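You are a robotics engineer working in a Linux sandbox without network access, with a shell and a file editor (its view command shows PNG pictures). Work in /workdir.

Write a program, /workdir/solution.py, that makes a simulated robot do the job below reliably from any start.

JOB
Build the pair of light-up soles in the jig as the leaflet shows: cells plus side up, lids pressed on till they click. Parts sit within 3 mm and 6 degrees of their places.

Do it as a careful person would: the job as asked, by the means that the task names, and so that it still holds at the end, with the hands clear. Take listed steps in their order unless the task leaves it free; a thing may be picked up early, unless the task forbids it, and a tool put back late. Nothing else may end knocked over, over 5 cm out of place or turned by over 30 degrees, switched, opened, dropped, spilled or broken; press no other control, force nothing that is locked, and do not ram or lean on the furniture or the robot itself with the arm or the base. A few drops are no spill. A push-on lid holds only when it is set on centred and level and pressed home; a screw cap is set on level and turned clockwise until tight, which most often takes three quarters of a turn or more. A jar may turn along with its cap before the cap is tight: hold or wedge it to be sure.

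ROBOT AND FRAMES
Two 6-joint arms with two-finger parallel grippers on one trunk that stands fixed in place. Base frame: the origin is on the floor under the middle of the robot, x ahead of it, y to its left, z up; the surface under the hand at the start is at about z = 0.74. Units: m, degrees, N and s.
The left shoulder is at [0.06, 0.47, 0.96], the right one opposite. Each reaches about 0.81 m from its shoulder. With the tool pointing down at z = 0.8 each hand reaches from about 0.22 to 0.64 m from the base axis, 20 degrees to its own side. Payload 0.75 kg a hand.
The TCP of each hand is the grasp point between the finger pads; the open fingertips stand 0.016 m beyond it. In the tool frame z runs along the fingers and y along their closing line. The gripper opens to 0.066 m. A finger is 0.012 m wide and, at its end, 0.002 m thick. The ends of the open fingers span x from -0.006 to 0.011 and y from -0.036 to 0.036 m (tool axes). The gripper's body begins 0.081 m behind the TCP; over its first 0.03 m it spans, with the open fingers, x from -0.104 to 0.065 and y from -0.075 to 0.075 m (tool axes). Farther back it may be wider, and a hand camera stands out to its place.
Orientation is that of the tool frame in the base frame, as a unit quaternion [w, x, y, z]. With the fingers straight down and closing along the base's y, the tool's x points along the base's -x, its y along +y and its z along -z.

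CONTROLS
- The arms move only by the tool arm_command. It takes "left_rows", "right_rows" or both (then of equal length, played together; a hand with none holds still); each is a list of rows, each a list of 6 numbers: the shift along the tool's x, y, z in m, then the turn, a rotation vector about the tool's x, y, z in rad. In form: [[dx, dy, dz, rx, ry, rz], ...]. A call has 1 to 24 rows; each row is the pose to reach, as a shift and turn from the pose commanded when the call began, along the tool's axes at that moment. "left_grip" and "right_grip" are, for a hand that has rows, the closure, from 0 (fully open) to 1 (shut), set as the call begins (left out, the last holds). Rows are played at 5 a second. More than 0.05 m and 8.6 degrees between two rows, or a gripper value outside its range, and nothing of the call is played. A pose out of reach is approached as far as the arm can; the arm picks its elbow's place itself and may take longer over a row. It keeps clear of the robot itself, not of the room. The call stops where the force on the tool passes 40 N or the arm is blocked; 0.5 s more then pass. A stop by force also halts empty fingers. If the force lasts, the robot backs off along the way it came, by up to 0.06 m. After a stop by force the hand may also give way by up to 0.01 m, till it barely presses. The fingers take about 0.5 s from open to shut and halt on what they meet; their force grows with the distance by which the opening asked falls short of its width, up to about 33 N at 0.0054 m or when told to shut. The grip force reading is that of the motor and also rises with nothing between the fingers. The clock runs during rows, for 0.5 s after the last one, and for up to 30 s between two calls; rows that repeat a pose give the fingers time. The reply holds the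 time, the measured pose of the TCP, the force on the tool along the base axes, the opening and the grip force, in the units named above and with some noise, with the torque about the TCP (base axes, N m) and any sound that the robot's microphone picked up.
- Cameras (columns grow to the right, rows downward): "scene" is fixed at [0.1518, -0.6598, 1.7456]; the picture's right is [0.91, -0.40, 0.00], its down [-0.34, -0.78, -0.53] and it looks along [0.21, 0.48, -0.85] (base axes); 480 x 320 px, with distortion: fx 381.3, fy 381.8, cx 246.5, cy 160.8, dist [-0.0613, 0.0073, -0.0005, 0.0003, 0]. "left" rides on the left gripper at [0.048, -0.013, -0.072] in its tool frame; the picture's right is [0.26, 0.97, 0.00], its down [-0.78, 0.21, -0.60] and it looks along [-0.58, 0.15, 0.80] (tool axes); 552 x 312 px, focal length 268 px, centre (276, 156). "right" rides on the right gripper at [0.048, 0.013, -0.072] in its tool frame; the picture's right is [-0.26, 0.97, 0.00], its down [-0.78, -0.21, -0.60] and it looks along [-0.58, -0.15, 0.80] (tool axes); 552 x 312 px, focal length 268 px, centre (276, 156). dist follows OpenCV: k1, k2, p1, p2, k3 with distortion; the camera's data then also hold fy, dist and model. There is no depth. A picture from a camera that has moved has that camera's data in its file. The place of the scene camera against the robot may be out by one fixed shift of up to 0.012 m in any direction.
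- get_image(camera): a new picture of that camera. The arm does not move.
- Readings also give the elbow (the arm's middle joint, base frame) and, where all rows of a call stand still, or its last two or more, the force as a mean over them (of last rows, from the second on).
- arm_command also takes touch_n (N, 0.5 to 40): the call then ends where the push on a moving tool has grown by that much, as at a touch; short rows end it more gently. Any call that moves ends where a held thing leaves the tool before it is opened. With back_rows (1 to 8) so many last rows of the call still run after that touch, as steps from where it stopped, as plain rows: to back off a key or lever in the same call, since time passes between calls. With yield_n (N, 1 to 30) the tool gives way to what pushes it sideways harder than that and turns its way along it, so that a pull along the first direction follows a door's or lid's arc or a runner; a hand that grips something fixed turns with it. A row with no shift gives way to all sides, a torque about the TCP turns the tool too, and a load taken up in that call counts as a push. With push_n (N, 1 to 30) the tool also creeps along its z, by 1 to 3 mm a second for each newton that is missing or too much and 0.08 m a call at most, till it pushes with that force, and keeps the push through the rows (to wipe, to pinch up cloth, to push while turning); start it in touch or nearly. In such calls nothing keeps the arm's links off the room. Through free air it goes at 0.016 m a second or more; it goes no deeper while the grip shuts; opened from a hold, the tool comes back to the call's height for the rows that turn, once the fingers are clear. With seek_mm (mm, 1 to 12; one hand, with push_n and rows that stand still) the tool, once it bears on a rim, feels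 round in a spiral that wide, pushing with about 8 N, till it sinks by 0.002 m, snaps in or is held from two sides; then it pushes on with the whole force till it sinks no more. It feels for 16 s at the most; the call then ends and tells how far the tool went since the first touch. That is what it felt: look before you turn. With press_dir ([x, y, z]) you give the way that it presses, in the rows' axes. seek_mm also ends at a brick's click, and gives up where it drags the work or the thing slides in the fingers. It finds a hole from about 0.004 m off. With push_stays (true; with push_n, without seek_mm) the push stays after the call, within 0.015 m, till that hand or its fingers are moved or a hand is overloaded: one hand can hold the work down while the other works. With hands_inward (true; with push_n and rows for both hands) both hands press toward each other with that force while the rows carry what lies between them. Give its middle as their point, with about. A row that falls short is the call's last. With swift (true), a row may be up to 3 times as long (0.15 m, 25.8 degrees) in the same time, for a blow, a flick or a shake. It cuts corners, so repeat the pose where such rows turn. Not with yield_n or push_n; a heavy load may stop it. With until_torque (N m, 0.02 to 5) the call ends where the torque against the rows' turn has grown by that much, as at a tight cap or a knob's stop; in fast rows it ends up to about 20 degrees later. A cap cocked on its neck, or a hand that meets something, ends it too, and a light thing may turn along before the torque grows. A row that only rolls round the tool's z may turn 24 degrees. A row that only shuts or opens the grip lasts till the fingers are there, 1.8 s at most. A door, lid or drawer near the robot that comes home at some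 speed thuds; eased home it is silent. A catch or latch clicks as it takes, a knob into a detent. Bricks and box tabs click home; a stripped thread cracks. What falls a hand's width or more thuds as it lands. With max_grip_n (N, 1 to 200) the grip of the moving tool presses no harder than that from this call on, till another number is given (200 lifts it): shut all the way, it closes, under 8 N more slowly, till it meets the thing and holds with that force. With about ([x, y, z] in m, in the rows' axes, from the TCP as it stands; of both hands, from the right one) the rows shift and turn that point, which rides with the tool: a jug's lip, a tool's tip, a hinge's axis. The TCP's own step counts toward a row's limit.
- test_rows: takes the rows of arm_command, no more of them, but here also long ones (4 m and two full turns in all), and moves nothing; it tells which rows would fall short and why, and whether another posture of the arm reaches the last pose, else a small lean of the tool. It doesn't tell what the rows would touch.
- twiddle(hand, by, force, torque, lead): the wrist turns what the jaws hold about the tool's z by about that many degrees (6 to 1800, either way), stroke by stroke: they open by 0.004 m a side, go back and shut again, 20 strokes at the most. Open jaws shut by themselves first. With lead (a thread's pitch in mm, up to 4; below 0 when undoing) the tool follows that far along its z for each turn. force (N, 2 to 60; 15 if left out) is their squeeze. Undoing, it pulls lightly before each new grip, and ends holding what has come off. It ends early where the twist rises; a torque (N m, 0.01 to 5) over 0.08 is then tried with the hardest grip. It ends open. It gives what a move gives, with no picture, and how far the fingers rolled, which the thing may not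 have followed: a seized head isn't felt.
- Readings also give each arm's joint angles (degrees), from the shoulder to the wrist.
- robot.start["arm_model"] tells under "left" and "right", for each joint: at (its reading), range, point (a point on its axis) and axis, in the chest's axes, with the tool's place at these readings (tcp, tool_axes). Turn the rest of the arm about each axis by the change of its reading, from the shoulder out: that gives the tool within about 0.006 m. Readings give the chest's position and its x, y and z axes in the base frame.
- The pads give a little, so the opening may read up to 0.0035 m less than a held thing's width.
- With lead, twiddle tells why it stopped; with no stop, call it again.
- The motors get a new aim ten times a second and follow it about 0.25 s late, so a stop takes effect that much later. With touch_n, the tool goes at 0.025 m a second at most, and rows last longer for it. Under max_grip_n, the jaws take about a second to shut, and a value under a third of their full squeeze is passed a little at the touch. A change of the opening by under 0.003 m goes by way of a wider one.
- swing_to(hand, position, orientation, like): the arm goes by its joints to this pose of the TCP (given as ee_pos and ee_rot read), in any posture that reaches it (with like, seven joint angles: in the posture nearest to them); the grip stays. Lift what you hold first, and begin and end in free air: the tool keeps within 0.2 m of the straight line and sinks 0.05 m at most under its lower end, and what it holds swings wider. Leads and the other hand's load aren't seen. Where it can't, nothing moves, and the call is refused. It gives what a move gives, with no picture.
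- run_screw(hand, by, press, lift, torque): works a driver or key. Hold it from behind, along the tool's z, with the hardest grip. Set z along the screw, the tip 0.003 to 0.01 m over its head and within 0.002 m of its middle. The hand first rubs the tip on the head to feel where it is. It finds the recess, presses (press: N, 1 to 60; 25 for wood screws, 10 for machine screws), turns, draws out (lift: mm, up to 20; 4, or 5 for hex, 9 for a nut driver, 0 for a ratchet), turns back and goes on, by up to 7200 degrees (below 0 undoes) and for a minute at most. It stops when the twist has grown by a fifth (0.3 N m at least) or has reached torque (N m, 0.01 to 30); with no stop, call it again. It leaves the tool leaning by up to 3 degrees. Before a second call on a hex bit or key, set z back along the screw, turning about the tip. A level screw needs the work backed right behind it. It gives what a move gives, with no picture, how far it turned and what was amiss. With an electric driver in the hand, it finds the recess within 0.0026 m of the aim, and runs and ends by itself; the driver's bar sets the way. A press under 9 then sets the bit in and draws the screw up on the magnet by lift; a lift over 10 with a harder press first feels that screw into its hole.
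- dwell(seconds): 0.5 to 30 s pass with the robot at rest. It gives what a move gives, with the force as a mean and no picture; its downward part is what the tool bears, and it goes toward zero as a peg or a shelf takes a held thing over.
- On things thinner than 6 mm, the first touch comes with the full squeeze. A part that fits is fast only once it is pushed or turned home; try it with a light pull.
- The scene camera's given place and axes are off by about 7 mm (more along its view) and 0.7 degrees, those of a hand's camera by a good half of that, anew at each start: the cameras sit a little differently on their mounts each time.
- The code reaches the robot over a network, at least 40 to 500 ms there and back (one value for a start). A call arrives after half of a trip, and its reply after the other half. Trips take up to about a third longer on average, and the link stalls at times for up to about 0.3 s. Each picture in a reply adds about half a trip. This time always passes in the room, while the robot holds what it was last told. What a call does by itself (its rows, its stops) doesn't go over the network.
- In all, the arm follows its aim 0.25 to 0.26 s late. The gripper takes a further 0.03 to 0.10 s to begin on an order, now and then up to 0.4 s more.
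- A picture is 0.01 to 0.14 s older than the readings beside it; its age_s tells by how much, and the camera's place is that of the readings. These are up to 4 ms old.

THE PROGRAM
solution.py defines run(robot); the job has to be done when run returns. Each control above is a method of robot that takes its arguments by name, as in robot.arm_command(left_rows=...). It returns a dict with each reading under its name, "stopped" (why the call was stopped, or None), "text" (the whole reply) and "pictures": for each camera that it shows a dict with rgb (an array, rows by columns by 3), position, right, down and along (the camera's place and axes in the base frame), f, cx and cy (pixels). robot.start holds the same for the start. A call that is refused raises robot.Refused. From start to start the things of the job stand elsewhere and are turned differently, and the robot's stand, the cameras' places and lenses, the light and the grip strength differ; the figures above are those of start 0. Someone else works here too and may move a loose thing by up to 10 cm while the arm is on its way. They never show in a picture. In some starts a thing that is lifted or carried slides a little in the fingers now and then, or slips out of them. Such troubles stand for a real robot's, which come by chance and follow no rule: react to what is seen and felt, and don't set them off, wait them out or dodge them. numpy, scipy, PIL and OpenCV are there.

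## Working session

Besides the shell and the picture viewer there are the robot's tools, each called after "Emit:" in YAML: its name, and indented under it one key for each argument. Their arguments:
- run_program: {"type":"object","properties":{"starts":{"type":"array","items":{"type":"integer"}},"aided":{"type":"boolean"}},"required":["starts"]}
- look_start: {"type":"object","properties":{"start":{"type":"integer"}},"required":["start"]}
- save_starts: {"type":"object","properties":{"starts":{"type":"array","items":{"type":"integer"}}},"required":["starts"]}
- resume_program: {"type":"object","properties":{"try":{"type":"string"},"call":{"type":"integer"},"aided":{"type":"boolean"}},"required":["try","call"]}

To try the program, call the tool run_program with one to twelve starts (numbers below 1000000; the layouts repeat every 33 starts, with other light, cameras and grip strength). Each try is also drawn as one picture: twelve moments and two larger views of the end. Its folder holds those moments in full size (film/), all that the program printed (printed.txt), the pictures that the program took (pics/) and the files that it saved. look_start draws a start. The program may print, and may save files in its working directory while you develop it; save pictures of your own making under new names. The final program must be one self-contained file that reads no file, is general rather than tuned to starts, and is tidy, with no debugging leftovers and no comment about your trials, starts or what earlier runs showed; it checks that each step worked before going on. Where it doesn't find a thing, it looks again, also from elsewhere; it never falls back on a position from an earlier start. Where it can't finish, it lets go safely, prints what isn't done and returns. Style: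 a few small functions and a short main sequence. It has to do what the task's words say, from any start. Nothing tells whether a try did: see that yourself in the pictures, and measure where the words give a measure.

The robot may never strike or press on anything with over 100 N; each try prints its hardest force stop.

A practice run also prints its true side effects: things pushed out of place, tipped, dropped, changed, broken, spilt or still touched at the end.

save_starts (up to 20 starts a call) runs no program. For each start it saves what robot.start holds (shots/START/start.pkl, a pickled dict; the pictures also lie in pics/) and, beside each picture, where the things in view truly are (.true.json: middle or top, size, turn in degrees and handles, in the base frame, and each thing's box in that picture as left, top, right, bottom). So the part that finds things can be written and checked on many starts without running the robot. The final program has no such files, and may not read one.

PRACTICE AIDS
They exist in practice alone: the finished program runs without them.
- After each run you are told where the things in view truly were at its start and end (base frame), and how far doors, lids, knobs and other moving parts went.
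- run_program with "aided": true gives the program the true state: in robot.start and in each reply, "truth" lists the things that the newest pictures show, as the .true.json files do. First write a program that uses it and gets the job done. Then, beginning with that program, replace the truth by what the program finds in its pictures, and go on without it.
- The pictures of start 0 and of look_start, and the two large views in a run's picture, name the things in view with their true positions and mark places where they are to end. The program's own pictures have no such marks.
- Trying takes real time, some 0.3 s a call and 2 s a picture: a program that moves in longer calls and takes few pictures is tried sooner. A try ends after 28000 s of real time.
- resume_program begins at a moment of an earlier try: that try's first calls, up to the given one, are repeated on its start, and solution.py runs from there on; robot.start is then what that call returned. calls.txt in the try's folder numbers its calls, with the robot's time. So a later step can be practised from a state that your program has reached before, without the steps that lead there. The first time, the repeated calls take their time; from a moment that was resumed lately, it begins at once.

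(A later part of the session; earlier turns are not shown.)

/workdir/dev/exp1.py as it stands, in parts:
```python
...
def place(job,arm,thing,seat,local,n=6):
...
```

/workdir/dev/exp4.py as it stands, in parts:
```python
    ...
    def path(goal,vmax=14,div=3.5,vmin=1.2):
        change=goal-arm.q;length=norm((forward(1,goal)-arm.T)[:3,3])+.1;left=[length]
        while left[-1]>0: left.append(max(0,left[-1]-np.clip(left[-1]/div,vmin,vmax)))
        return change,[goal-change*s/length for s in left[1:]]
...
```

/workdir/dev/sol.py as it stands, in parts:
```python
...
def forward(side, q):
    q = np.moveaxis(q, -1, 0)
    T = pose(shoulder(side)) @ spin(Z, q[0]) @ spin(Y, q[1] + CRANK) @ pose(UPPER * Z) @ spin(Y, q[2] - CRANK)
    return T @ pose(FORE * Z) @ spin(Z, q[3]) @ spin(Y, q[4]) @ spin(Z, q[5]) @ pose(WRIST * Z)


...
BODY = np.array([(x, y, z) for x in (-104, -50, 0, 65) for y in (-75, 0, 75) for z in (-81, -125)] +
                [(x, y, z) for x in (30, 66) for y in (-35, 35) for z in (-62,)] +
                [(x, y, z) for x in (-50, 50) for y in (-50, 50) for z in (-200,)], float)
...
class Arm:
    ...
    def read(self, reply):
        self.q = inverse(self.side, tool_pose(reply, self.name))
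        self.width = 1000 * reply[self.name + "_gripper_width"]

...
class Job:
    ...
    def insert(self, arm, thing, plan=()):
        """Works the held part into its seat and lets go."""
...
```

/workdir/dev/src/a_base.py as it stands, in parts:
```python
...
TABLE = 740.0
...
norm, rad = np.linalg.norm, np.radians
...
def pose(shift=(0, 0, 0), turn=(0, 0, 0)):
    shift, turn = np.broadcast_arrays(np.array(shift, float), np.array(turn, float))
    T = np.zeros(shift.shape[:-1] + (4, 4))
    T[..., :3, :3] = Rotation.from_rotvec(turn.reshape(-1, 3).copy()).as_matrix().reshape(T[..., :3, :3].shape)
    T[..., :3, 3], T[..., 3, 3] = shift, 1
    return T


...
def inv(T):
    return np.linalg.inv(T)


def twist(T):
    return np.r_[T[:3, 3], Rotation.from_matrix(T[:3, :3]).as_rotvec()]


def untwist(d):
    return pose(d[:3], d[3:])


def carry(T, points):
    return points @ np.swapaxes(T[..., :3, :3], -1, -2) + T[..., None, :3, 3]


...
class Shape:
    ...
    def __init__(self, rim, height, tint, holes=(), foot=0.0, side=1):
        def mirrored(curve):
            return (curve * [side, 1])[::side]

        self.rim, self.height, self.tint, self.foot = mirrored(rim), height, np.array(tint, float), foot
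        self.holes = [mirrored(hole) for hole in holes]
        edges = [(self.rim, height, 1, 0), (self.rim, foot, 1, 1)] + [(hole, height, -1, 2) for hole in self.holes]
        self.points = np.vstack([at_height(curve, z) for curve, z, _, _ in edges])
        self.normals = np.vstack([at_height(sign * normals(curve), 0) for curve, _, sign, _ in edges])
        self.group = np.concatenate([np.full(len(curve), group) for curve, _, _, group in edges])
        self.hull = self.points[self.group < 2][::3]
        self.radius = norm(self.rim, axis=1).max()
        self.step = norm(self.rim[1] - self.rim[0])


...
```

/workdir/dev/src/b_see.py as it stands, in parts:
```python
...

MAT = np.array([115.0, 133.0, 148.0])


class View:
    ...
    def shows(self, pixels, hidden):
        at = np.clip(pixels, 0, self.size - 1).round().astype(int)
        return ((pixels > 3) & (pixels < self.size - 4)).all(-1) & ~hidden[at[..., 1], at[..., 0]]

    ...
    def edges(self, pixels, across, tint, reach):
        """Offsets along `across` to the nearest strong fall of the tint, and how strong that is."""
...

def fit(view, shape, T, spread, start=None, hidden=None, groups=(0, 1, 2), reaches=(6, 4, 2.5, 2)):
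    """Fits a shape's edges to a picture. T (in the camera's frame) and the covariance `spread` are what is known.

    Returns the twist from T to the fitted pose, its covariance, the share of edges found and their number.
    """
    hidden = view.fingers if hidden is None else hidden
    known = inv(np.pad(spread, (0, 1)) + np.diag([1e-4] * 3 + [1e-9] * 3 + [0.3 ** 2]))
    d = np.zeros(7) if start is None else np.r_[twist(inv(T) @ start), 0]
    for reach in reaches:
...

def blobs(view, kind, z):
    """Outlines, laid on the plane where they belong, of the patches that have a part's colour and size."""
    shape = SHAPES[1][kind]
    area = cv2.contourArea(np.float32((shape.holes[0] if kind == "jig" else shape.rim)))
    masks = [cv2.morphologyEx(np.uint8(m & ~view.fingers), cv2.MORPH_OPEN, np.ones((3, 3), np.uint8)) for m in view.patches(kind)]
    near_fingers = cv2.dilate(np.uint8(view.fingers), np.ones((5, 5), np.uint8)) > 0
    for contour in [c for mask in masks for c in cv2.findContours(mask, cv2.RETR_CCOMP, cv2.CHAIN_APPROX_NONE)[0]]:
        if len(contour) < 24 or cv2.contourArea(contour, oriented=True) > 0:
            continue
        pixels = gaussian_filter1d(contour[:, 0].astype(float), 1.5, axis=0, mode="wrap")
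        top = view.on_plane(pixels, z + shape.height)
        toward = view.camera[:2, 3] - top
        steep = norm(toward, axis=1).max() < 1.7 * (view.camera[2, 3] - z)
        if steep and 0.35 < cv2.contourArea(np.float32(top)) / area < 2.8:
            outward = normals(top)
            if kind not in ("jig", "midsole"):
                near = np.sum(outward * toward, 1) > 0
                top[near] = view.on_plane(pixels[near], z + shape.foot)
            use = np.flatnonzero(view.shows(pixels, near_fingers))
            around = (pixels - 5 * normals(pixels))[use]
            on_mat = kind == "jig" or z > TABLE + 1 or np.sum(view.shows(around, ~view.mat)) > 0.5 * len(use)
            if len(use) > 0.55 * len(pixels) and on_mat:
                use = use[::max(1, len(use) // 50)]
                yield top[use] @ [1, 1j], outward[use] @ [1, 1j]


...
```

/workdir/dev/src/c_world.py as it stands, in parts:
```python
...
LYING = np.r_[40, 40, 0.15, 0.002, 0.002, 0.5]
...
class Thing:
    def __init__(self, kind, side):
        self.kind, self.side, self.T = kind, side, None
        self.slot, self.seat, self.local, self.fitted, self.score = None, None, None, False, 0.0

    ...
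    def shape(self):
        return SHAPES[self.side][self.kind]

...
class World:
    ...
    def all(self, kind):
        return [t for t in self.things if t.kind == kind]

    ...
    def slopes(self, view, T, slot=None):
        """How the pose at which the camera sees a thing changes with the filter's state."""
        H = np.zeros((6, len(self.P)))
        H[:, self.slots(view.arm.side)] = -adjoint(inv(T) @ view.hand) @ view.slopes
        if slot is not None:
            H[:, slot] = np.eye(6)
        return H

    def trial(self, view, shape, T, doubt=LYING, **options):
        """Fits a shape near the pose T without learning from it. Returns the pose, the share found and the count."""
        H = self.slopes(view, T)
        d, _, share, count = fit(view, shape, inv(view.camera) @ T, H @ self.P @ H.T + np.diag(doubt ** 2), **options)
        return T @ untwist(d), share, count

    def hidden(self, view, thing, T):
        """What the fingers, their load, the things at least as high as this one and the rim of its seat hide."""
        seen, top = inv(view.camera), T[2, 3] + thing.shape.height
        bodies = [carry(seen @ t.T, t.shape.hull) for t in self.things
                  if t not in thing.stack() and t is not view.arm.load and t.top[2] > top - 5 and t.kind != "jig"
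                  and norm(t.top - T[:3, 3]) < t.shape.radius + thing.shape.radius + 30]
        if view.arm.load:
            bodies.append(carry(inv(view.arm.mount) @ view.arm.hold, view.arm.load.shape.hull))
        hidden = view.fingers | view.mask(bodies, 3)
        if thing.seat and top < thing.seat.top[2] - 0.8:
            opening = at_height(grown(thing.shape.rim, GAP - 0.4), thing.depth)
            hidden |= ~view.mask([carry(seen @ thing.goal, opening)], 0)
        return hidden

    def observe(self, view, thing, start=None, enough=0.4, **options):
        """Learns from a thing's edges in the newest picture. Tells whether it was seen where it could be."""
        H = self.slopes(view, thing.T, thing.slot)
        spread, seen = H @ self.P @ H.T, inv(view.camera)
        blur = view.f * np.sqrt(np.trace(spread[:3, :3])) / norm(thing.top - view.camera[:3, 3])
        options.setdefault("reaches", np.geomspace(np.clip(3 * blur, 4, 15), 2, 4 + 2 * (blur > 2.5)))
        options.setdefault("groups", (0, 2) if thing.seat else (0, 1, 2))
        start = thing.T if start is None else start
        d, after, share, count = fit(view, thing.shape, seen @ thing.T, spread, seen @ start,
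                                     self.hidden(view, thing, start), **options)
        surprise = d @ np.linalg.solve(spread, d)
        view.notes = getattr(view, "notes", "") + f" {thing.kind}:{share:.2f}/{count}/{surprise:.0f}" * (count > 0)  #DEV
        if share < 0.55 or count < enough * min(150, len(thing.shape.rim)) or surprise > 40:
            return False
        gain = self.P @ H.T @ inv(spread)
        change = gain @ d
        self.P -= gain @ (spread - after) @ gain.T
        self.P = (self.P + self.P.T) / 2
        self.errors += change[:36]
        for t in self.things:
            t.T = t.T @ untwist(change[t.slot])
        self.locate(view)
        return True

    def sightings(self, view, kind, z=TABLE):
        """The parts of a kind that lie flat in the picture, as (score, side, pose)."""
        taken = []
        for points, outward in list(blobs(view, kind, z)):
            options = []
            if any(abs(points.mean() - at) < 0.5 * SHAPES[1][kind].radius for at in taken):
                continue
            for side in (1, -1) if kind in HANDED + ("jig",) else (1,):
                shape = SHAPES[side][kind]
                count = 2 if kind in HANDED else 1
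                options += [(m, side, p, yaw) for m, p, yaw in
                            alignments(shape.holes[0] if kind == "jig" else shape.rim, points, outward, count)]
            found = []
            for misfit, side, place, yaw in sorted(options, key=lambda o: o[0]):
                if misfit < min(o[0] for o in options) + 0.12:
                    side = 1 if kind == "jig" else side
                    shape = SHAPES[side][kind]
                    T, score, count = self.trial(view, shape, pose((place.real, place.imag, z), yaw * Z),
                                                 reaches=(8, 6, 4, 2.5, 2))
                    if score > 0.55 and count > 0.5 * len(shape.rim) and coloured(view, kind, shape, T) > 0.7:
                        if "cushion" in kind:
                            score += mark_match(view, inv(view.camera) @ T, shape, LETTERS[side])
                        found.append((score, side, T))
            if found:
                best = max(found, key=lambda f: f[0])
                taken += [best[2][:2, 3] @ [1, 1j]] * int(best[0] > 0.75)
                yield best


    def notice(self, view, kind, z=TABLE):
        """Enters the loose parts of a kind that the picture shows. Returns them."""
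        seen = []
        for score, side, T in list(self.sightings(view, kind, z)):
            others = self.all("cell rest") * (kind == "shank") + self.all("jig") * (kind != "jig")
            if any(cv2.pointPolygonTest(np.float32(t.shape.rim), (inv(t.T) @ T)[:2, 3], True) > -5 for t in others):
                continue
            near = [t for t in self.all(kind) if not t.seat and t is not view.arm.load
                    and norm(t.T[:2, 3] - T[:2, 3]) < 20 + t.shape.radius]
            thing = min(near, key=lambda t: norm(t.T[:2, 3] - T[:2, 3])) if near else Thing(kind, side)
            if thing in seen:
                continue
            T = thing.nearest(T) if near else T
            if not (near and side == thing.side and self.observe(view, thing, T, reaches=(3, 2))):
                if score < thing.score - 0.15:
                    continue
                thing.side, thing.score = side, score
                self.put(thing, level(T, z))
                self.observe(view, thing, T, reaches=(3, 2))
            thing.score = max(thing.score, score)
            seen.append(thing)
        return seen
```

```bash
cd /workdir && git init -q . 2>/dev/null; cp -r dev/src dev/src_016; python3 - <<'E'
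import re
def sub(f,a,b,n=1):
    s=open(f).read()
    assert s.count(a)>=1,(f,a)
    open(f,'w').write(s.replace(a,b) if n==0 else s.replace(a,b,n))
def between(f,a,b,new):
    s=open(f).read();i=s.index(a);j=s.index(b,i) if b else len(s)
    open(f,'w').write(s[:i]+new+s[j:])
B='dev/src/b_see.py'
between(B,'def fit(view','def blobs','''def edge_rows(view, shape, M, hidden, foot, reach):
    """Follows a shape's edges, with the shape at M in the camera's frame.

    Returns for each point how it moves with the pose, how far off it is found, how strongly, and two weights.
    """
    points, outward = carry(M, shape.points), shape.normals @ M[:3, :3].T
    pixels = view.pixels(points)
    facing = -np.sum(points * outward, 1) / norm(points, axis=1)
    wall = facing * (shape.height - shape.foot) * view.f / points[:, 2].clip(3)
    walled = wall > (0 if foot == IN_AIR else 1 if shape.dark else 3)
    brink = 0 if shape.dark else 0.3 * (wall > 3) if foot == IN_AIR else 1
    worth = np.choose(shape.group, [np.where(walled, brink, 1), foot * walled, 1])
    use = view.shows(pixels, hidden) & (points[:, 2] > 30) & (worth > 0)
    if use.sum() < 6:
        return np.zeros((0, 7)), *np.zeros((4, 0))
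    points, outward, pixels, wall, group = (a[use] for a in (points, outward, pixels, wall, shape.group))
    along = view.pixels(points + 0.1 * np.cross(M[:3, 2], outward)) - pixels
    across = along[:, ::-1] * [-1, 1] / norm(along, axis=1)[:, None]
    offset, strength = view.edges(pixels, across, shape.tint, reach)
    if foot == IN_AIR:
        strength *= (group != 0) | (wall < 3) | (offset < 0.6 * wall)
    slope = np.c_[across, -np.sum(across * points[:, :2], 1) / points[:, 2]] * view.f / points[:, 2:] @ M[:3, :3]
    J = np.c_[slope, np.cross(shape.points[use], slope), np.ones(len(slope))]
    return J, offset, strength, worth[use], np.minimum(1, 2.5 * shape.step * norm(along, axis=1))


def fit(looks, shape, T, spread, start=None, foot=ON_MAT, reaches=(6, 4, 2.5, 2)):
    """Fits a shape's edges to pictures, each given as (view, camera's pose, hidden pixels).

    The pose T and its covariance `spread` are what is known. Returns the twist from T to the fitted pose, its
    covariance, the share of the edge points that were found and their number.
    """
    known = inv(np.pad(spread, (0, 1)) + np.diag([1e-4] * 3 + [1e-9] * 3 + [(0.3 * len(looks)) ** 2]))
    d = np.zeros(7) if start is None else np.r_[twist(inv(T) @ start), 0]
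    for reach in reaches:
        rows = [edge_rows(view, shape, inv(camera) @ T @ untwist(d[:6]), hidden, foot, reach)
                for view, camera, hidden in looks]
        J, offset, strength, worth, density = map(np.concatenate, zip(*rows))
        if len(J) < 12:
            return d[:6], spread, 0.0, 0
        trust = np.clip((strength - 2) / 10, 0, 1) * worth * density
        step = np.r_[np.zeros(6), d[6]]
        for scale in (0.7, 0.4, 0.3, 0.3):
            weight = trust / (1 + ((offset - J @ step) / (scale * reach)) ** 2) ** 2 / (0.4 * reach) ** 2
            H = known + J.T @ (J * weight[:, None])
            step = np.linalg.solve(H, J.T @ (weight * offset) - known @ np.r_[d[:6], 0])
        d = np.r_[twist(untwist(d[:6]) @ untwist(step[:6])), step[6]]
    found = np.exp(-((offset - J @ step) / 0.9) ** 2) * (strength > 4)
    return d[:6], inv(H)[:6, :6], np.average(found, weights=worth), len(found)


''')
sub(B,'MAT = np.array([115.0, 133.0, 148.0])','''MAT = np.array([115.0, 133.0, 148.0])
# How much the lower edge of a part's wall counts: a seat hides it and shadows blur it.
IN_SEAT, ON_MAT, IN_AIR = 0.0, 0.3, 1.0''')
sub(B,'''            if kind not in ("jig", "midsole"):''','''            if kind not in ("jig", "midsole"):''')
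A='dev/src/a_base.py'
sub(A,"        self.holes = [mirrored(hole) for hole in holes]\n","        self.holes, self.dark = [mirrored(hole) for hole in holes], max(tint) < 0\n")
C='dev/src/c_world.py'
between(C,'    def trial(','    def hidden(','''    def trial(self, view, shape, T, doubt, **options):
        """Fits a shape near the pose T without learning from it. Returns the pose, the share found and the count."""
        H = self.slopes(view, T)
        spread = H @ self.P @ H.T + np.diag(doubt ** 2)
        d, _, share, count = fit([(view, view.camera, view.fingers)], shape, T, spread, **options)
        return T @ untwist(d), share, count

''')
sub(C,"spread, seen = H @ self.P @ H.T, inv(view.camera)","spread = H @ self.P @ H.T")
sub(C,'options.setdefault("groups", (0, 2) if thing.seat else (0, 1, 2))','options.setdefault("foot", IN_SEAT if thing.seat or thing.askew else ON_MAT)')
sub(C,'''fit(view, thing.shape, seen @ thing.T, spread, seen @ start,
                                     self.hidden(view, thing, start), **options)''','''fit([(view, view.camera, self.hidden(view, thing, start))], thing.shape, thing.T,
                                     spread, start, **options)''')
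sub(C,"self.slot, self.seat, self.local, self.fitted, self.score = None, None, None, False, 0.0","""self.slot, self.score, self.askew = None, 0.0, False
        self.seat, self.local, self.fitted = None, None, False""")
sub(C,'''def sightings(self, view, kind, z=TABLE):
        """The parts of a kind that lie flat in the picture, as (score, side, pose)."""''','''def sightings(self, view, kind, z=TABLE, doubt=LYING):
        """The parts of a kind that lie at about this height in the picture, as (score, side, pose)."""''')
sub(C,'''pose((place.real, place.imag, z), yaw * Z),
''','''pose((place.real, place.imag, z), yaw * Z), doubt,
''')
sub(C,'''                yield best


''','''                yield best

''')
sub(C,'''others = self.all("cell rest") * (kind == "shank") + self.all("jig") * (kind != "jig")''','''others = (self.all("cell rest") + self.all("heel light")) * (kind == "shank") + self.all("jig") * (kind != "jig")''')
E
sed -n '/1066 /,/1077 /p' runs/016_start1/log.txt | cut -c1-150 | grep -v -E "pic|follow"; grep -E "^\[(96[0-9]|97[0-4]) " runs/016_start1/log.txt | grep -E "hook|insp|TRIAL"| cut -c1-170; grep -c miss runs/016*/log.txt; grep -c width runs/016*/log.txt
```

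```text
[1070 1945] travel right [314.7 -14.1 815.9] err [ 3.9 -0.5  3.8  0.3 -0.9 -0. ]
[1072 1948] glide [314.7 -14.  783. ] err [ 3.9 -0.6  2.5  0.  -0.9 -0.2]
[1074 1950] REPLY None ["right hand out of reach, approached as far as the arm can: row 5 (row 5: the arm would meet the robot's body; short by 0.004 
[1074 1950] glide [314.7 -14.  760. ] err [ 1.3 -0.2 10.1  0.3 -0.1 -0.5]
[1076 1954] LEG lid 1 1 True 25.30 6.00 [379.6 173.3 764.3]
[1079 1962] travel right [ 320. -470.  930.] err [-2.8  5.9 -1.4  1.4  0.4  0.4]
[1080 1966] travel left [321.3 -10.2 821.2] err [-1.1 -3.6 -2.  -0.3 -0.4  0.2]
[1082 1969] glide [326.   -8.4 789.2] err [-0.2  0.5 -3.9  0.1 -0.   0. ]
[1084 1972] glide [326.1  -8.3 761.2] err [-0.5  0.7 -0.4  0.3 -0.1 -0.1]
[1084 1972] miss [-0.8  0.5  0.4] -0.46
[1086 1974] width 24.40 25.30 <326 -11 z0-10 yaw138 tilt1>
[1089 1979] travel left [379.8 180.4 837.5] err [ 0.3 -1.4  3.7 -0.4 -0.2  0. ]
[1092 1983] glide [379.8 180.6 803.6] err [ 0.5 -1.6  1.4 -0.3 -0.2  0.1]
[1094 1986] glide [379.8 180.5 793.7] err [ 3.3 -0.6  6.8 -0.5 -0.5 -0. ]
[1095 1988] glide [379.8 180.5 784.2] err [ 6.4  2.  10.9 -1.  -0.9  0.4]
[1097 1994] SLIPPED
[1099 1998] travel left [369.8 176.1 952.7] err [-0.9  2.6 -0.9  0.3  0.5  0.4]
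[1100 1998] LEG lid 1 1 True 25.30 6.00 [379.6 173.3 764.3]
[1101 2002] travel left [370.6 272.5 821.2] err [-1.5  1.4 -3.   0.7  0.7 -0.5]
[1103 2005] glide [370.2 273.5 789.2] err [-2.3 -1.3 -2.4  0.1  0.5  0. ]
[1105 2008] glide [370.1 273.4 761.1] err [-0.1  0.3 -2.   0.2  0.1 -0.2]
[1105 2008] miss [-0.1  0.4  2. ] -1.98
[1108 2014] glide [370.2 273.5 761.1] err [-0.6 -0.8  0.5 -0.3 -0.2 -0.1]
[1108 2014] miss [ 0.7 -0.8 -0.5] 0.53
[1110 2015] width 24.40 25.30 <364 274 z0-10 yaw69 tilt179>
[1113 2021] travel left [379.3 179.5 841.2] err [ 3.9  0.4  2.9 -0.3 -0.3  0.5]
[1116 2025] glide [379.4 179.7 807.2] err [ 1.3  0.7  0.8 -0.2 -0.2  0.4]
[1118 2028] glide [379.2 178.7 799.1] err [ 2.3  1.6  3.   0.6 -0.  -0.2]
[1119 2030] glide [379.2 178.7 789.6] err [ 3.8  0.4  9.4 -0.6 -0.6 -0.1]
[1121 2035] TRIAL lid shake_in no proud 16.8 depth 4.5 lift 0.8 [-1.4 -6.1 13.8 -3.2 13.1 -0.4] <379 193 z22-48 yaw106 tilt37>
[1125 2042] glide [380.6 174.9 804.7] err [ 1.3  1.9 -2.6  0.3 -0.2 -0. ]
[1127 2045] glide [380.6 175.  796.6] err [ 2.2  0.2  3.6 -0.2 -0.4  0.4]
[1128 2048] glide [380.5 175.  786.1] err [ 3.  -0.1 12.7 -0.9 -0.6  0. ]
[1128 2048] hook [ 1.  -0.3  0. ] [-2.5 -2.5 14.9  2.4 12.4 -0.1] [ 3.  -0.1 12.7 -0.9 -0.6  0. ]
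[1129 2051] REPLY stopped in row 15 (left hand): the force on the tool passed its limit at 40 N (the readings are from after the stop); the commanded 
[1130 2051] TRIAL lid hook_in no proud 16.7 depth 4.5 lift 1.4 [-4.  -3.  16.4 -0.6  0.8 -0.6] <379 196 z30-40 yaw105 tilt0>
[1134 2058] glide [380.6 175.4 804.6] err [-1.1 -1.  -1.9 -0.1 -0.5  0.4]
[1136 2060] glide [380.9 175.8 795.6] err [-1.3 -1.6  4.7 -0.4  0.2 -0. ]
[1137 2063] REPLY stopped in row 9 (left hand): the force on the tool passed its limit at 41 N (the readings are from after the stop); the commanded p
[1137 2063] glide [380.9 175.8 785.1] err [-1.1 -1.8 15.  -0.3 -0.3 -0.2]
[1137 2063] hook [1. 0. 0.] [-4.7  0.7 17.2 -0.3 12.2 -0.3] [-1.1 -1.8 15.  -0.3 -0.3 -0.2]
[1138 2065] REPLY stopped in row 7 (left hand): the force on the tool passed its limit at 46 N (the readings are from after the stop); the commanded p
[1139 2065] TRIAL lid hook_in no proud 19.4 depth 4.5 lift 1.8 [-5.2  0.3 16.7 -0.3 12.1 -0.3] <379 196 z30-40 yaw105 tilt0>
[1142 2071] glide [380.6 174.4 804.3] err [ 1.   2.4 -2.4  0.5  0.2 -0.7]
[1144 2073] glide [380.6 174.3 794.4] err [ 2.8 -0.1  5.9 -0.3 -0.9 -0.6]
[1145 2076] REPLY stopped in row 9 (left hand): the force on the tool passed its limit at 40 N (the readings are from after the stop); the commanded p
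[1145 2076] glide [380.6 174.3 784.9] err [ 3.7 -0.3 15.4 -0.8 -0.6 -0.6]
[1147 2081] TRIAL lid shake_in no proud 17.8 depth 4.5 lift 2.2 [-2.9 -6.1 17.7  0.5  0.3 -0.9] <378 197 z30-40 yaw105 tilt0>
[1151 2087] glide [379.9 175.9 803.7] err [-1.6 -1.8 -3.1  0.2  0.1  0.1]
[1153 2090] glide [380.  176.1 795. ] err [-0.7 -1.8  4.8 -0.5 -0.   0.2]
[1154 2092] REPLY stopped in row 7 (left hand): the force on the tool passed its limit at 45 N (the readings are from after the stop); the commanded p
[1154 2092] glide [380.  176.1 784.5] err [-0.5 -1.8 15.3 -0.6 -0.   0. ]
[1154 2092] hook [1. 0. 0.] [-4.8  0.1 17.5 -0.1 12.6  0. ] [-0.5 -1.8 15.3 -0.6 -0.   0. ]
[1155 2094] REPLY stopped in row 6 (left hand): the force on the tool passed its limit at 46 N (the readings are from after the stop); the commanded p
[1156 2094] TRIAL lid hook_in no proud 20.0 depth 4.5 lift 2.2 [-5.6 -0.1 17.2 -0.7 12.7  0. ] <379 196 z30-40 yaw105 tilt0>
[1159 2099] glide [380.5 175.1 803.4] err [ 0.5  1.8 -1.2  0.4  0.5  0.1]
[1161 2102] glide [380.6 175.1 793.5] err [ 0.6  1.   7.9  0.1 -0.3  0.1]
[1162 2104] REPLY stopped in row 4 (left hand): the force on the tool passed its limit at 43 N (the readings are from after the stop); the commanded p
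[1162 2104] glide [380.6 175.1 784. ] err [ 0.6  1.3 17.9  0.1 -0.2  0.2]
[1164 2109] TRIAL lid shake_in no proud 19.5 depth 4.5 lift 2.3 [ 1.1 -2.3 18.4  4.4  1.5  0.3] <377 197 z30-40 yaw104 tilt0>
[1168 2115] glide [380.3 176.9 803. ] err [ 0.1 -2.2 -3.  -0.4 -0.6 -0.7]
[1170 2118] glide [380.4 176.9 794.9] err [ 1.2 -1.8  4.6 -0.8 -0.   0.4]
[1171 2119] REPLY stopped in row 4 (left hand): the force on the tool passed its limit at 47 N (the readings are from after the stop); the commanded p
[1171 2119] glide [380.4 176.9 784.4] err [ 1.3 -2.2 15.3 -0.6 -0.5  0.4]
[1171 2119] hook [1. 0. 0.] [-4.9 -1.9 17.5 -0.6 12.5  0.3] [ 1.3 -2.2 15.3 -0.6 -0.5  0.4]
[1172 2121] REPLY stopped in row 6 (left hand): the force on the tool passed its limit at 50 N (the readings are from after the stop); the commanded p
[1173 2121] TRIAL lid hook_in no proud 20.0 depth 4.5 lift 2.3 [-4.7 -3.3 17.1 -0.8 12.9 -0.9] <378 196 z30-40 yaw105 tilt0>
[1176 2126] glide [379.3 174.9 803.8] err [-0.9  0.7 -2.7  1.   0.2  0.1]
[1178 2129] glide [379.3 174.7 793.8] err [-0.6  0.7  6.5  0.4 -0.2  0.2]
[1179 2130] REPLY stopped in row 3 (left hand): the force on the tool passed its limit at 51 N (the readings are from after the stop); the commanded p
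[1179 2130] glide [379.3 174.7 784.3] err [-0.7  1.  16.4  0.4 -0.2  0.4]
[1181 2135] TRIAL lid shake_in no proud 18.1 depth 4.5 lift 2.3 [-1.1 -2.4 17.9 -0.5 -0.8 -0.1] <378 196 z30-40 yaw105 tilt0>
[1185 2144] travel left [385.1 179.5 845.9] err [ 1.   1.6 -8.  -0.2 -0.   0.4]
[1186 2144] inspect [5.6 5.3 6.  5.9 5.8 5.8 5.8 5.2 5.7 5.8] [-0.8  0.8  0.2  0.4  0.1  0. ] proud 0.30 <378 175 z32-60 yaw154 tilt143>
[1187 2147] travel left [362.9 162.7 844.3] err [  0.6   2.6 -10.9   0.4   0.5  -0.3]
[1188 2147] inspect [3.  3.1 2.4 2.7 3.  3.2 3.4 3.3 2.5 2.6] [-0.8  0.7  0.2  0.4  0.1  0. ] proud 0.29 <378 175 z32-60 yaw154 tilt143>
[1189 2150] travel left [379.9 193.3 843.4] err [ 0.6  3.3 -7.5  0.5  0.   0.2]
[1190 2150] inspect [3.9 6.  6.  4.2 5.4 5.4 5.7 5.  5.1 5.8] [-0.8  0.8  0.2  0.4  0.1  0. ] proud 0.27 <378 175 z32-60 yaw154 tilt143>
[1191 2154] travel left [362.9 162.8 844.3] err [  0.6   2.1 -10.6   0.7   0.5  -0.2]
[1192 2154] inspect [3.  3.2 3.5 3.7 3.6 2.7 2.9 2.5 2.4 2.6] [-0.8  0.8  0.2  0.4  0.1  0. ] proud 0.27 <378 175 z32-60 yaw154 tilt143>
[1192 2154] LEG lid 1 1 True 25.29 6.00 [379.3 172.7 764.4]
[1195 2163] travel left [374.1 169.8 845.8] err [  0.1   2.  -11.2   0.5   0.6  -0.2]
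[1196 2163] SLIPPED
[1197 2166] travel left [386.6 195.6 952.5] err [ 0.2 -0.1 -7.6  0.1  0.  -0.8]
[1199 2168] travel left [291.7 168.6 935.6] err [-1.3  0.2 -7.   0.2  0.6 -1. ]
[1201 2171] travel left [263.3 301.5 948.4] err [-1.2  2.4 -5.5  0.   0.6 -0.4]
[1203 2174] travel left [471.  294.9 952.5] err [ -2.4  -0.5 -14.   -0.5   1.2  -0.4]
[1205 2176] travel left [305.2  69.8 952.5] err [ -0.9   0.3 -11.5   1.3   0.1  -0.4]
[1207 2179] travel left [460.4  52.7 952.5] err [ -2.8   0.6 -15.8   0.7   1.3  -0.5]
[1209 2182] travel left [403.2 -35.9 948.7] err [ -2.7  -3.6 -15.3   0.7   0.1  -0.8]
[1211 2184] travel left [243.2 -44.3 948.7] err [ -0.9  -1.6 -14.1   0.9  -0.5  -0.8]
[1213 2188] travel left [580.7 108.2 948.4] err [  1.2   1.9 -18.2   0.2   1.6  -0.3]
[1215 2191] travel left [647.4 304.8 952.5] err [  0.8  -3.  -15.8  -0.7   1.1  -0.4]
[1217 2195] travel left [297.3 521.5 952.5] err [ 1.5  1.1 -8.3 -1.  -0.5 -0.5]
[1219 2200] travel left [544.9 -35.  935.2] err [ -2.5  -1.  -18.6   1.4   0.6  -0.5]
[1221 2204] travel left [467.8 531.8 952.5] err [  2.8  -5.8 -12.6  -1.6   0.3  -0.6]
[1223 2207] travel left [638.8 522.3 952.5] err [  1.   -2.2 -20.5  -1.6   1.3  -0.3]
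[1225 2213] travel left [ 254.2 -195.4  935.2] err [ -1.3  -0.1 -18.9   1.3  -0.7  -1.3]
[1229 2222] travel left [320. 470. 930.] err [ 0.3 -2.5 -7.3 -1.3  0.4 -0. ]
[1230 2225] travel right [ 439.9 -311.   940.3] err [-5.4  2.2 -4.3  0.1  1.3  0.8]
[1233 2230] travel right [ 648.  -302.4  945.4] err [-3.4  6.2 -8.4  0.3  1.   0.9]
[1235 2234] travel right [ 298.8 -519.5  945.4] err [-0.4  5.4  0.5  0.8 -0.5  0.9]
[1237 2237] travel right [ 469.3 -529.8  945.4] err [-0.   5.1 -5.7  0.9  0.8  0.9]
[1239 2240] travel right [ 629.  -458.2  941.3] err [ -2.    7.9 -12.3   0.7   1.7   0.6]
[1240 2240] TROUBLE lid 1 no lid is to be found
[1240 2240] SAVED lid1
[1241 2244] travel right [411.5  84.1 941.3] err [-8.6  3.  -7.  -0.4  1.3  0.6]
[1243 2247] travel right [353.6 105.8 928.3] err [-4.9  0.3 -6.9 -0.5  0.4  0.5]
[1245 2249] travel right [421.3  -5.7 941.5] err [-6.9 -0.2 -6.3 -0.6  1.4 -0. ]
[1249 2258] travel right [ 320. -470.  930.] err [-3.2  5.5 -0.9  1.4  0.2  0.3]
[1250 2260] travel left [421.2 289.6 947.4] err [ -0.4  -1.9 -12.   -0.5   1.2  -0.5]
[1253 2265] travel left [421.5   7.6 948.7] err [  2.5  -1.2 -14.1   0.5   0.3   0.5]
[1255 2267] travel left [266.9  47.4 952.7] err [ 2.2  1.8 -9.3  1.   0.  -0.1]
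[1257 2270] travel left [581.7 107.5 948.7] err [  1.    0.6 -15.3   0.1   1.2   0.2]
[1259 2274] travel left [324.2 276.  952.5] err [-0.8  3.  -5.  -0.5 -0.5  0. ]
[1261 2277] travel left [319.1 -11.4 948.4] err [  0.6  -0.4 -15.2   0.9   0.4  -0.2]
[1263 2280] travel left [605.3 295.1 948.7] err [  3.6   1.1 -13.6  -0.    0.4   0.3]
[1265 2284] travel left [544.2 -37.8 935.6] err [ -1.8  -1.  -16.3   0.6   0.3  -0.8]
[1267 2288] travel left [492.8 531.4 952.5] err [  0.9  -3.  -10.7  -1.6   0.5   0.1]
[1270 2295] travel left [320. 470. 930.] err [-1.   0.  -6.4 -0.8  0.4 -0.5]
[1271 2297] travel right [ 423.4 -290.5  940.3] err [-3.5  4.3 -3.8  1.   1.3  0.9]
[1273 2300] travel right [ 320. -470.  930.] err [-0.2  3.1 -1.2  0.8 -0.1  0.7]
[1274 2302] travel left [297.8 478.3 952.5] err [ 0.7  0.2 -8.4 -1.   1.1 -0.5]
[1278 2310] travel left [ 254.2 -195.4  935.2] err [ -2.8  -2.7 -19.4   1.1  -0.6  -1.2]
[1280 2316] travel left [638.8 522.3 952.5] err [  0.2  -1.9 -22.2  -1.6   1.9  -0.2]
[1283 2322] travel left [320. 470. 930.] err [-2.3 -2.3 -7.3 -1.5  0.6 -0.2]
[1285 2327] travel right [ 605.4 -294.   941.3] err [-0.6  5.2 -7.3  0.8  1.1  0.5]
[1287 2330] travel right [ 491.8 -529.2  945.4] err [-3.6  4.2 -5.2  1.2  0.8  0.8]
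[1289 2333] travel right [ 302.9 -477.3  945.3] err [-0.   1.   0.3  0.6 -0.4  0.5]
[1291 2336] travel right [ 603.3 -497.3  941.3] err [-0.7  5.3 -9.6  1.5  0.9  0.1]
[1292 2336] TROUBLE lid -1 no lid is to be found
[1292 2336] SAVED lid-1
[1294 2342] travel right [ 320. -470.  930.] err [-5.   2.4 -0.6  0.9  0.6  0.7]
[966 1756] hook [ 1.  -0.3  0. ] [-1.5  0.8  9.   4.6 17.3  0.3] [ 0.4 -0.9  2.7 -0.1  0.   0.3]
[968 1759] TRIAL cell hook_in OK proud 11.9 depth 7.7 lift 7.8 [ 5.5  1.4  8.9  5.  17.2 -0.2] <380 168 z28-38 yaw-157 tilt16>
[972 1765] inspect [9.8 9.1 7.  6.2 6.2 6.8 8.1 9.5 8.9 7.5] [-0.5 -0.9 -0.3  0.8 -1.6 -0.1] proud 0.01 <376 176 z21-24 yaw-153 tilt0>
[974 1769] inspect [9.  6.4 6.4 5.7 4.9 6.2 5.3 6.  6.  6.3] [-0.5 -0.8 -0.4  1.6 -2.  -0.3] proud 0.03 <376 176 z21-24 yaw-153 tilt0>
runs/016_start1/log.txt:41
runs/016_start12/log.txt:43
runs/016_start1/log.txt:23
runs/016_start12/log.txt:22
```

```bash
cd /workdir && cat > dev/t12.py <<'E'
import sys,glob
sys.path.insert(0,'/workdir/dev')
from devlib import *
def load(f):
    o=[];h=open(f,'rb')
    try:
        while 1:o.append(pickle.load(h))
    except EOFError: return o
L=[]
for f in sorted(glob.glob('runs/01[2-9]*/notes.pkl')):
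    for r in load(f):
        T=forward(r[2],r[6]);P=carry(T,BODY);d=np.hypot((P[:,0]-177).clip(0),(P[:,2]-833).clip(0))
        L.append((d.min(),f[5:16],r[0],r[2],T[:3,3],BODY[d.argmin()],P[d.argmin()],np.degrees(r[6])))
for l in sorted(L,key=lambda l:l[0])[:12]: print('%.0f'%l[0],*l[1:])
print([l for l in L if l[2] in(1074,1073) and 'start1/' in l[1]])
E
python3 dev/t12.py; grep -h "robot's body" runs/*/log.txt runs/*/printed.txt | cut -c1-200 | head
```

```text
6 016_start1/ 1072 -1 [312.1 -11.  781.3] [-104.   75.  -81.] [183.2 -79.  823.3] [ 68.4  43.9  79.7 -24.2  53.3 -94.9]
7 016_start1/ 1074 -1 [312.8  -8.4 771.3] [-104.   75.  -81.] [183.6 -76.  813. ] [ 68.3  45.2  79.2 -24.1  52.  -94.2]
10 016_start1/ 330 -1 [262.1 -14.8 755. ] [ 65. -75. -81.] [172.5 -41.6 842.6] [63.7 44.7 81.6  7.3 53.1 95.6]
10 016_start1/ 435 1 [246.5 -78.  757.4] [-50. -75. -81.] [168.  -43.3 842.9] [-70.1  63.3  43.1  -3.2  74.6  77. ]
16 016_start1/ 512 1 [260.8  67.2 757.1] [ 65.  75. -81.] [172.   79.  848.7] [-59.9  37.7  95.8 -11.1  46.8 -98.3]
20 016_start1/ 717 1 [280.6  37.8 755.3] [ 65. -75. -81.] [195.7  81.8 840.6] [-62.   43.8  83.3  -3.   54.4  15.2]
21 016_start1/ 328 -1 [261.7 -16.6 776.3] [ 66. -35. -62.] [194.   -9.1 845.5] [63.5 42.2 81.7  7.5 56.  95.8]
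22 016_start12 240 1 [ 294.9 -128.3  762.5] [ 65. -75. -81.] [199.4 -66.5 821.5] [-67.5  63.3  44.   -4.2  54.8   7. ]
24 016_start1/ 709 -1 [277.5  31.3 754.1] [ 65. -75. -81.] [198.3  78.  843.3] [ 65.   50.6  69.7   5.2  54.6 145.8]
24 016_start12 238 1 [ 293.5 -127.3  785.5] [ 65. -75. -81.] [198.2 -65.9 845.2] [-67.6  61.1  43.7  -4.   57.7   6.7]
26 016_start1/ 1016 1 [270.1 486.3 760.7] [ 65.  75. -81.] [197.5 543.4 849.5] [  5.4  13.2 145.6  -2.1  28.3  -8.4]
28 016_start1/ 911 1 [ 267.6 -131.3  766. ] [  0.  75. -81.] [201.3 -95.6 846.7] [ -67.2   64.3   41.5  -14.1   60.1 -144.2]
[(np.float64(6.59436026069244), '016_start1/', 1074, -1, array([312.8,  -8.4, 771.3]), array([-104.,   75.,  -81.]), array([183.6, -76. , 813. ]), array([ 68.3,  45.2,  79.2, -24.1,  52. , -94.2]))]
[1074 1950] REPLY None ["right hand out of reach, approached as far as the arm can: row 5 (row 5: the arm would meet the robot's body; short by 0.004 m and 0.0 degrees)"]
```

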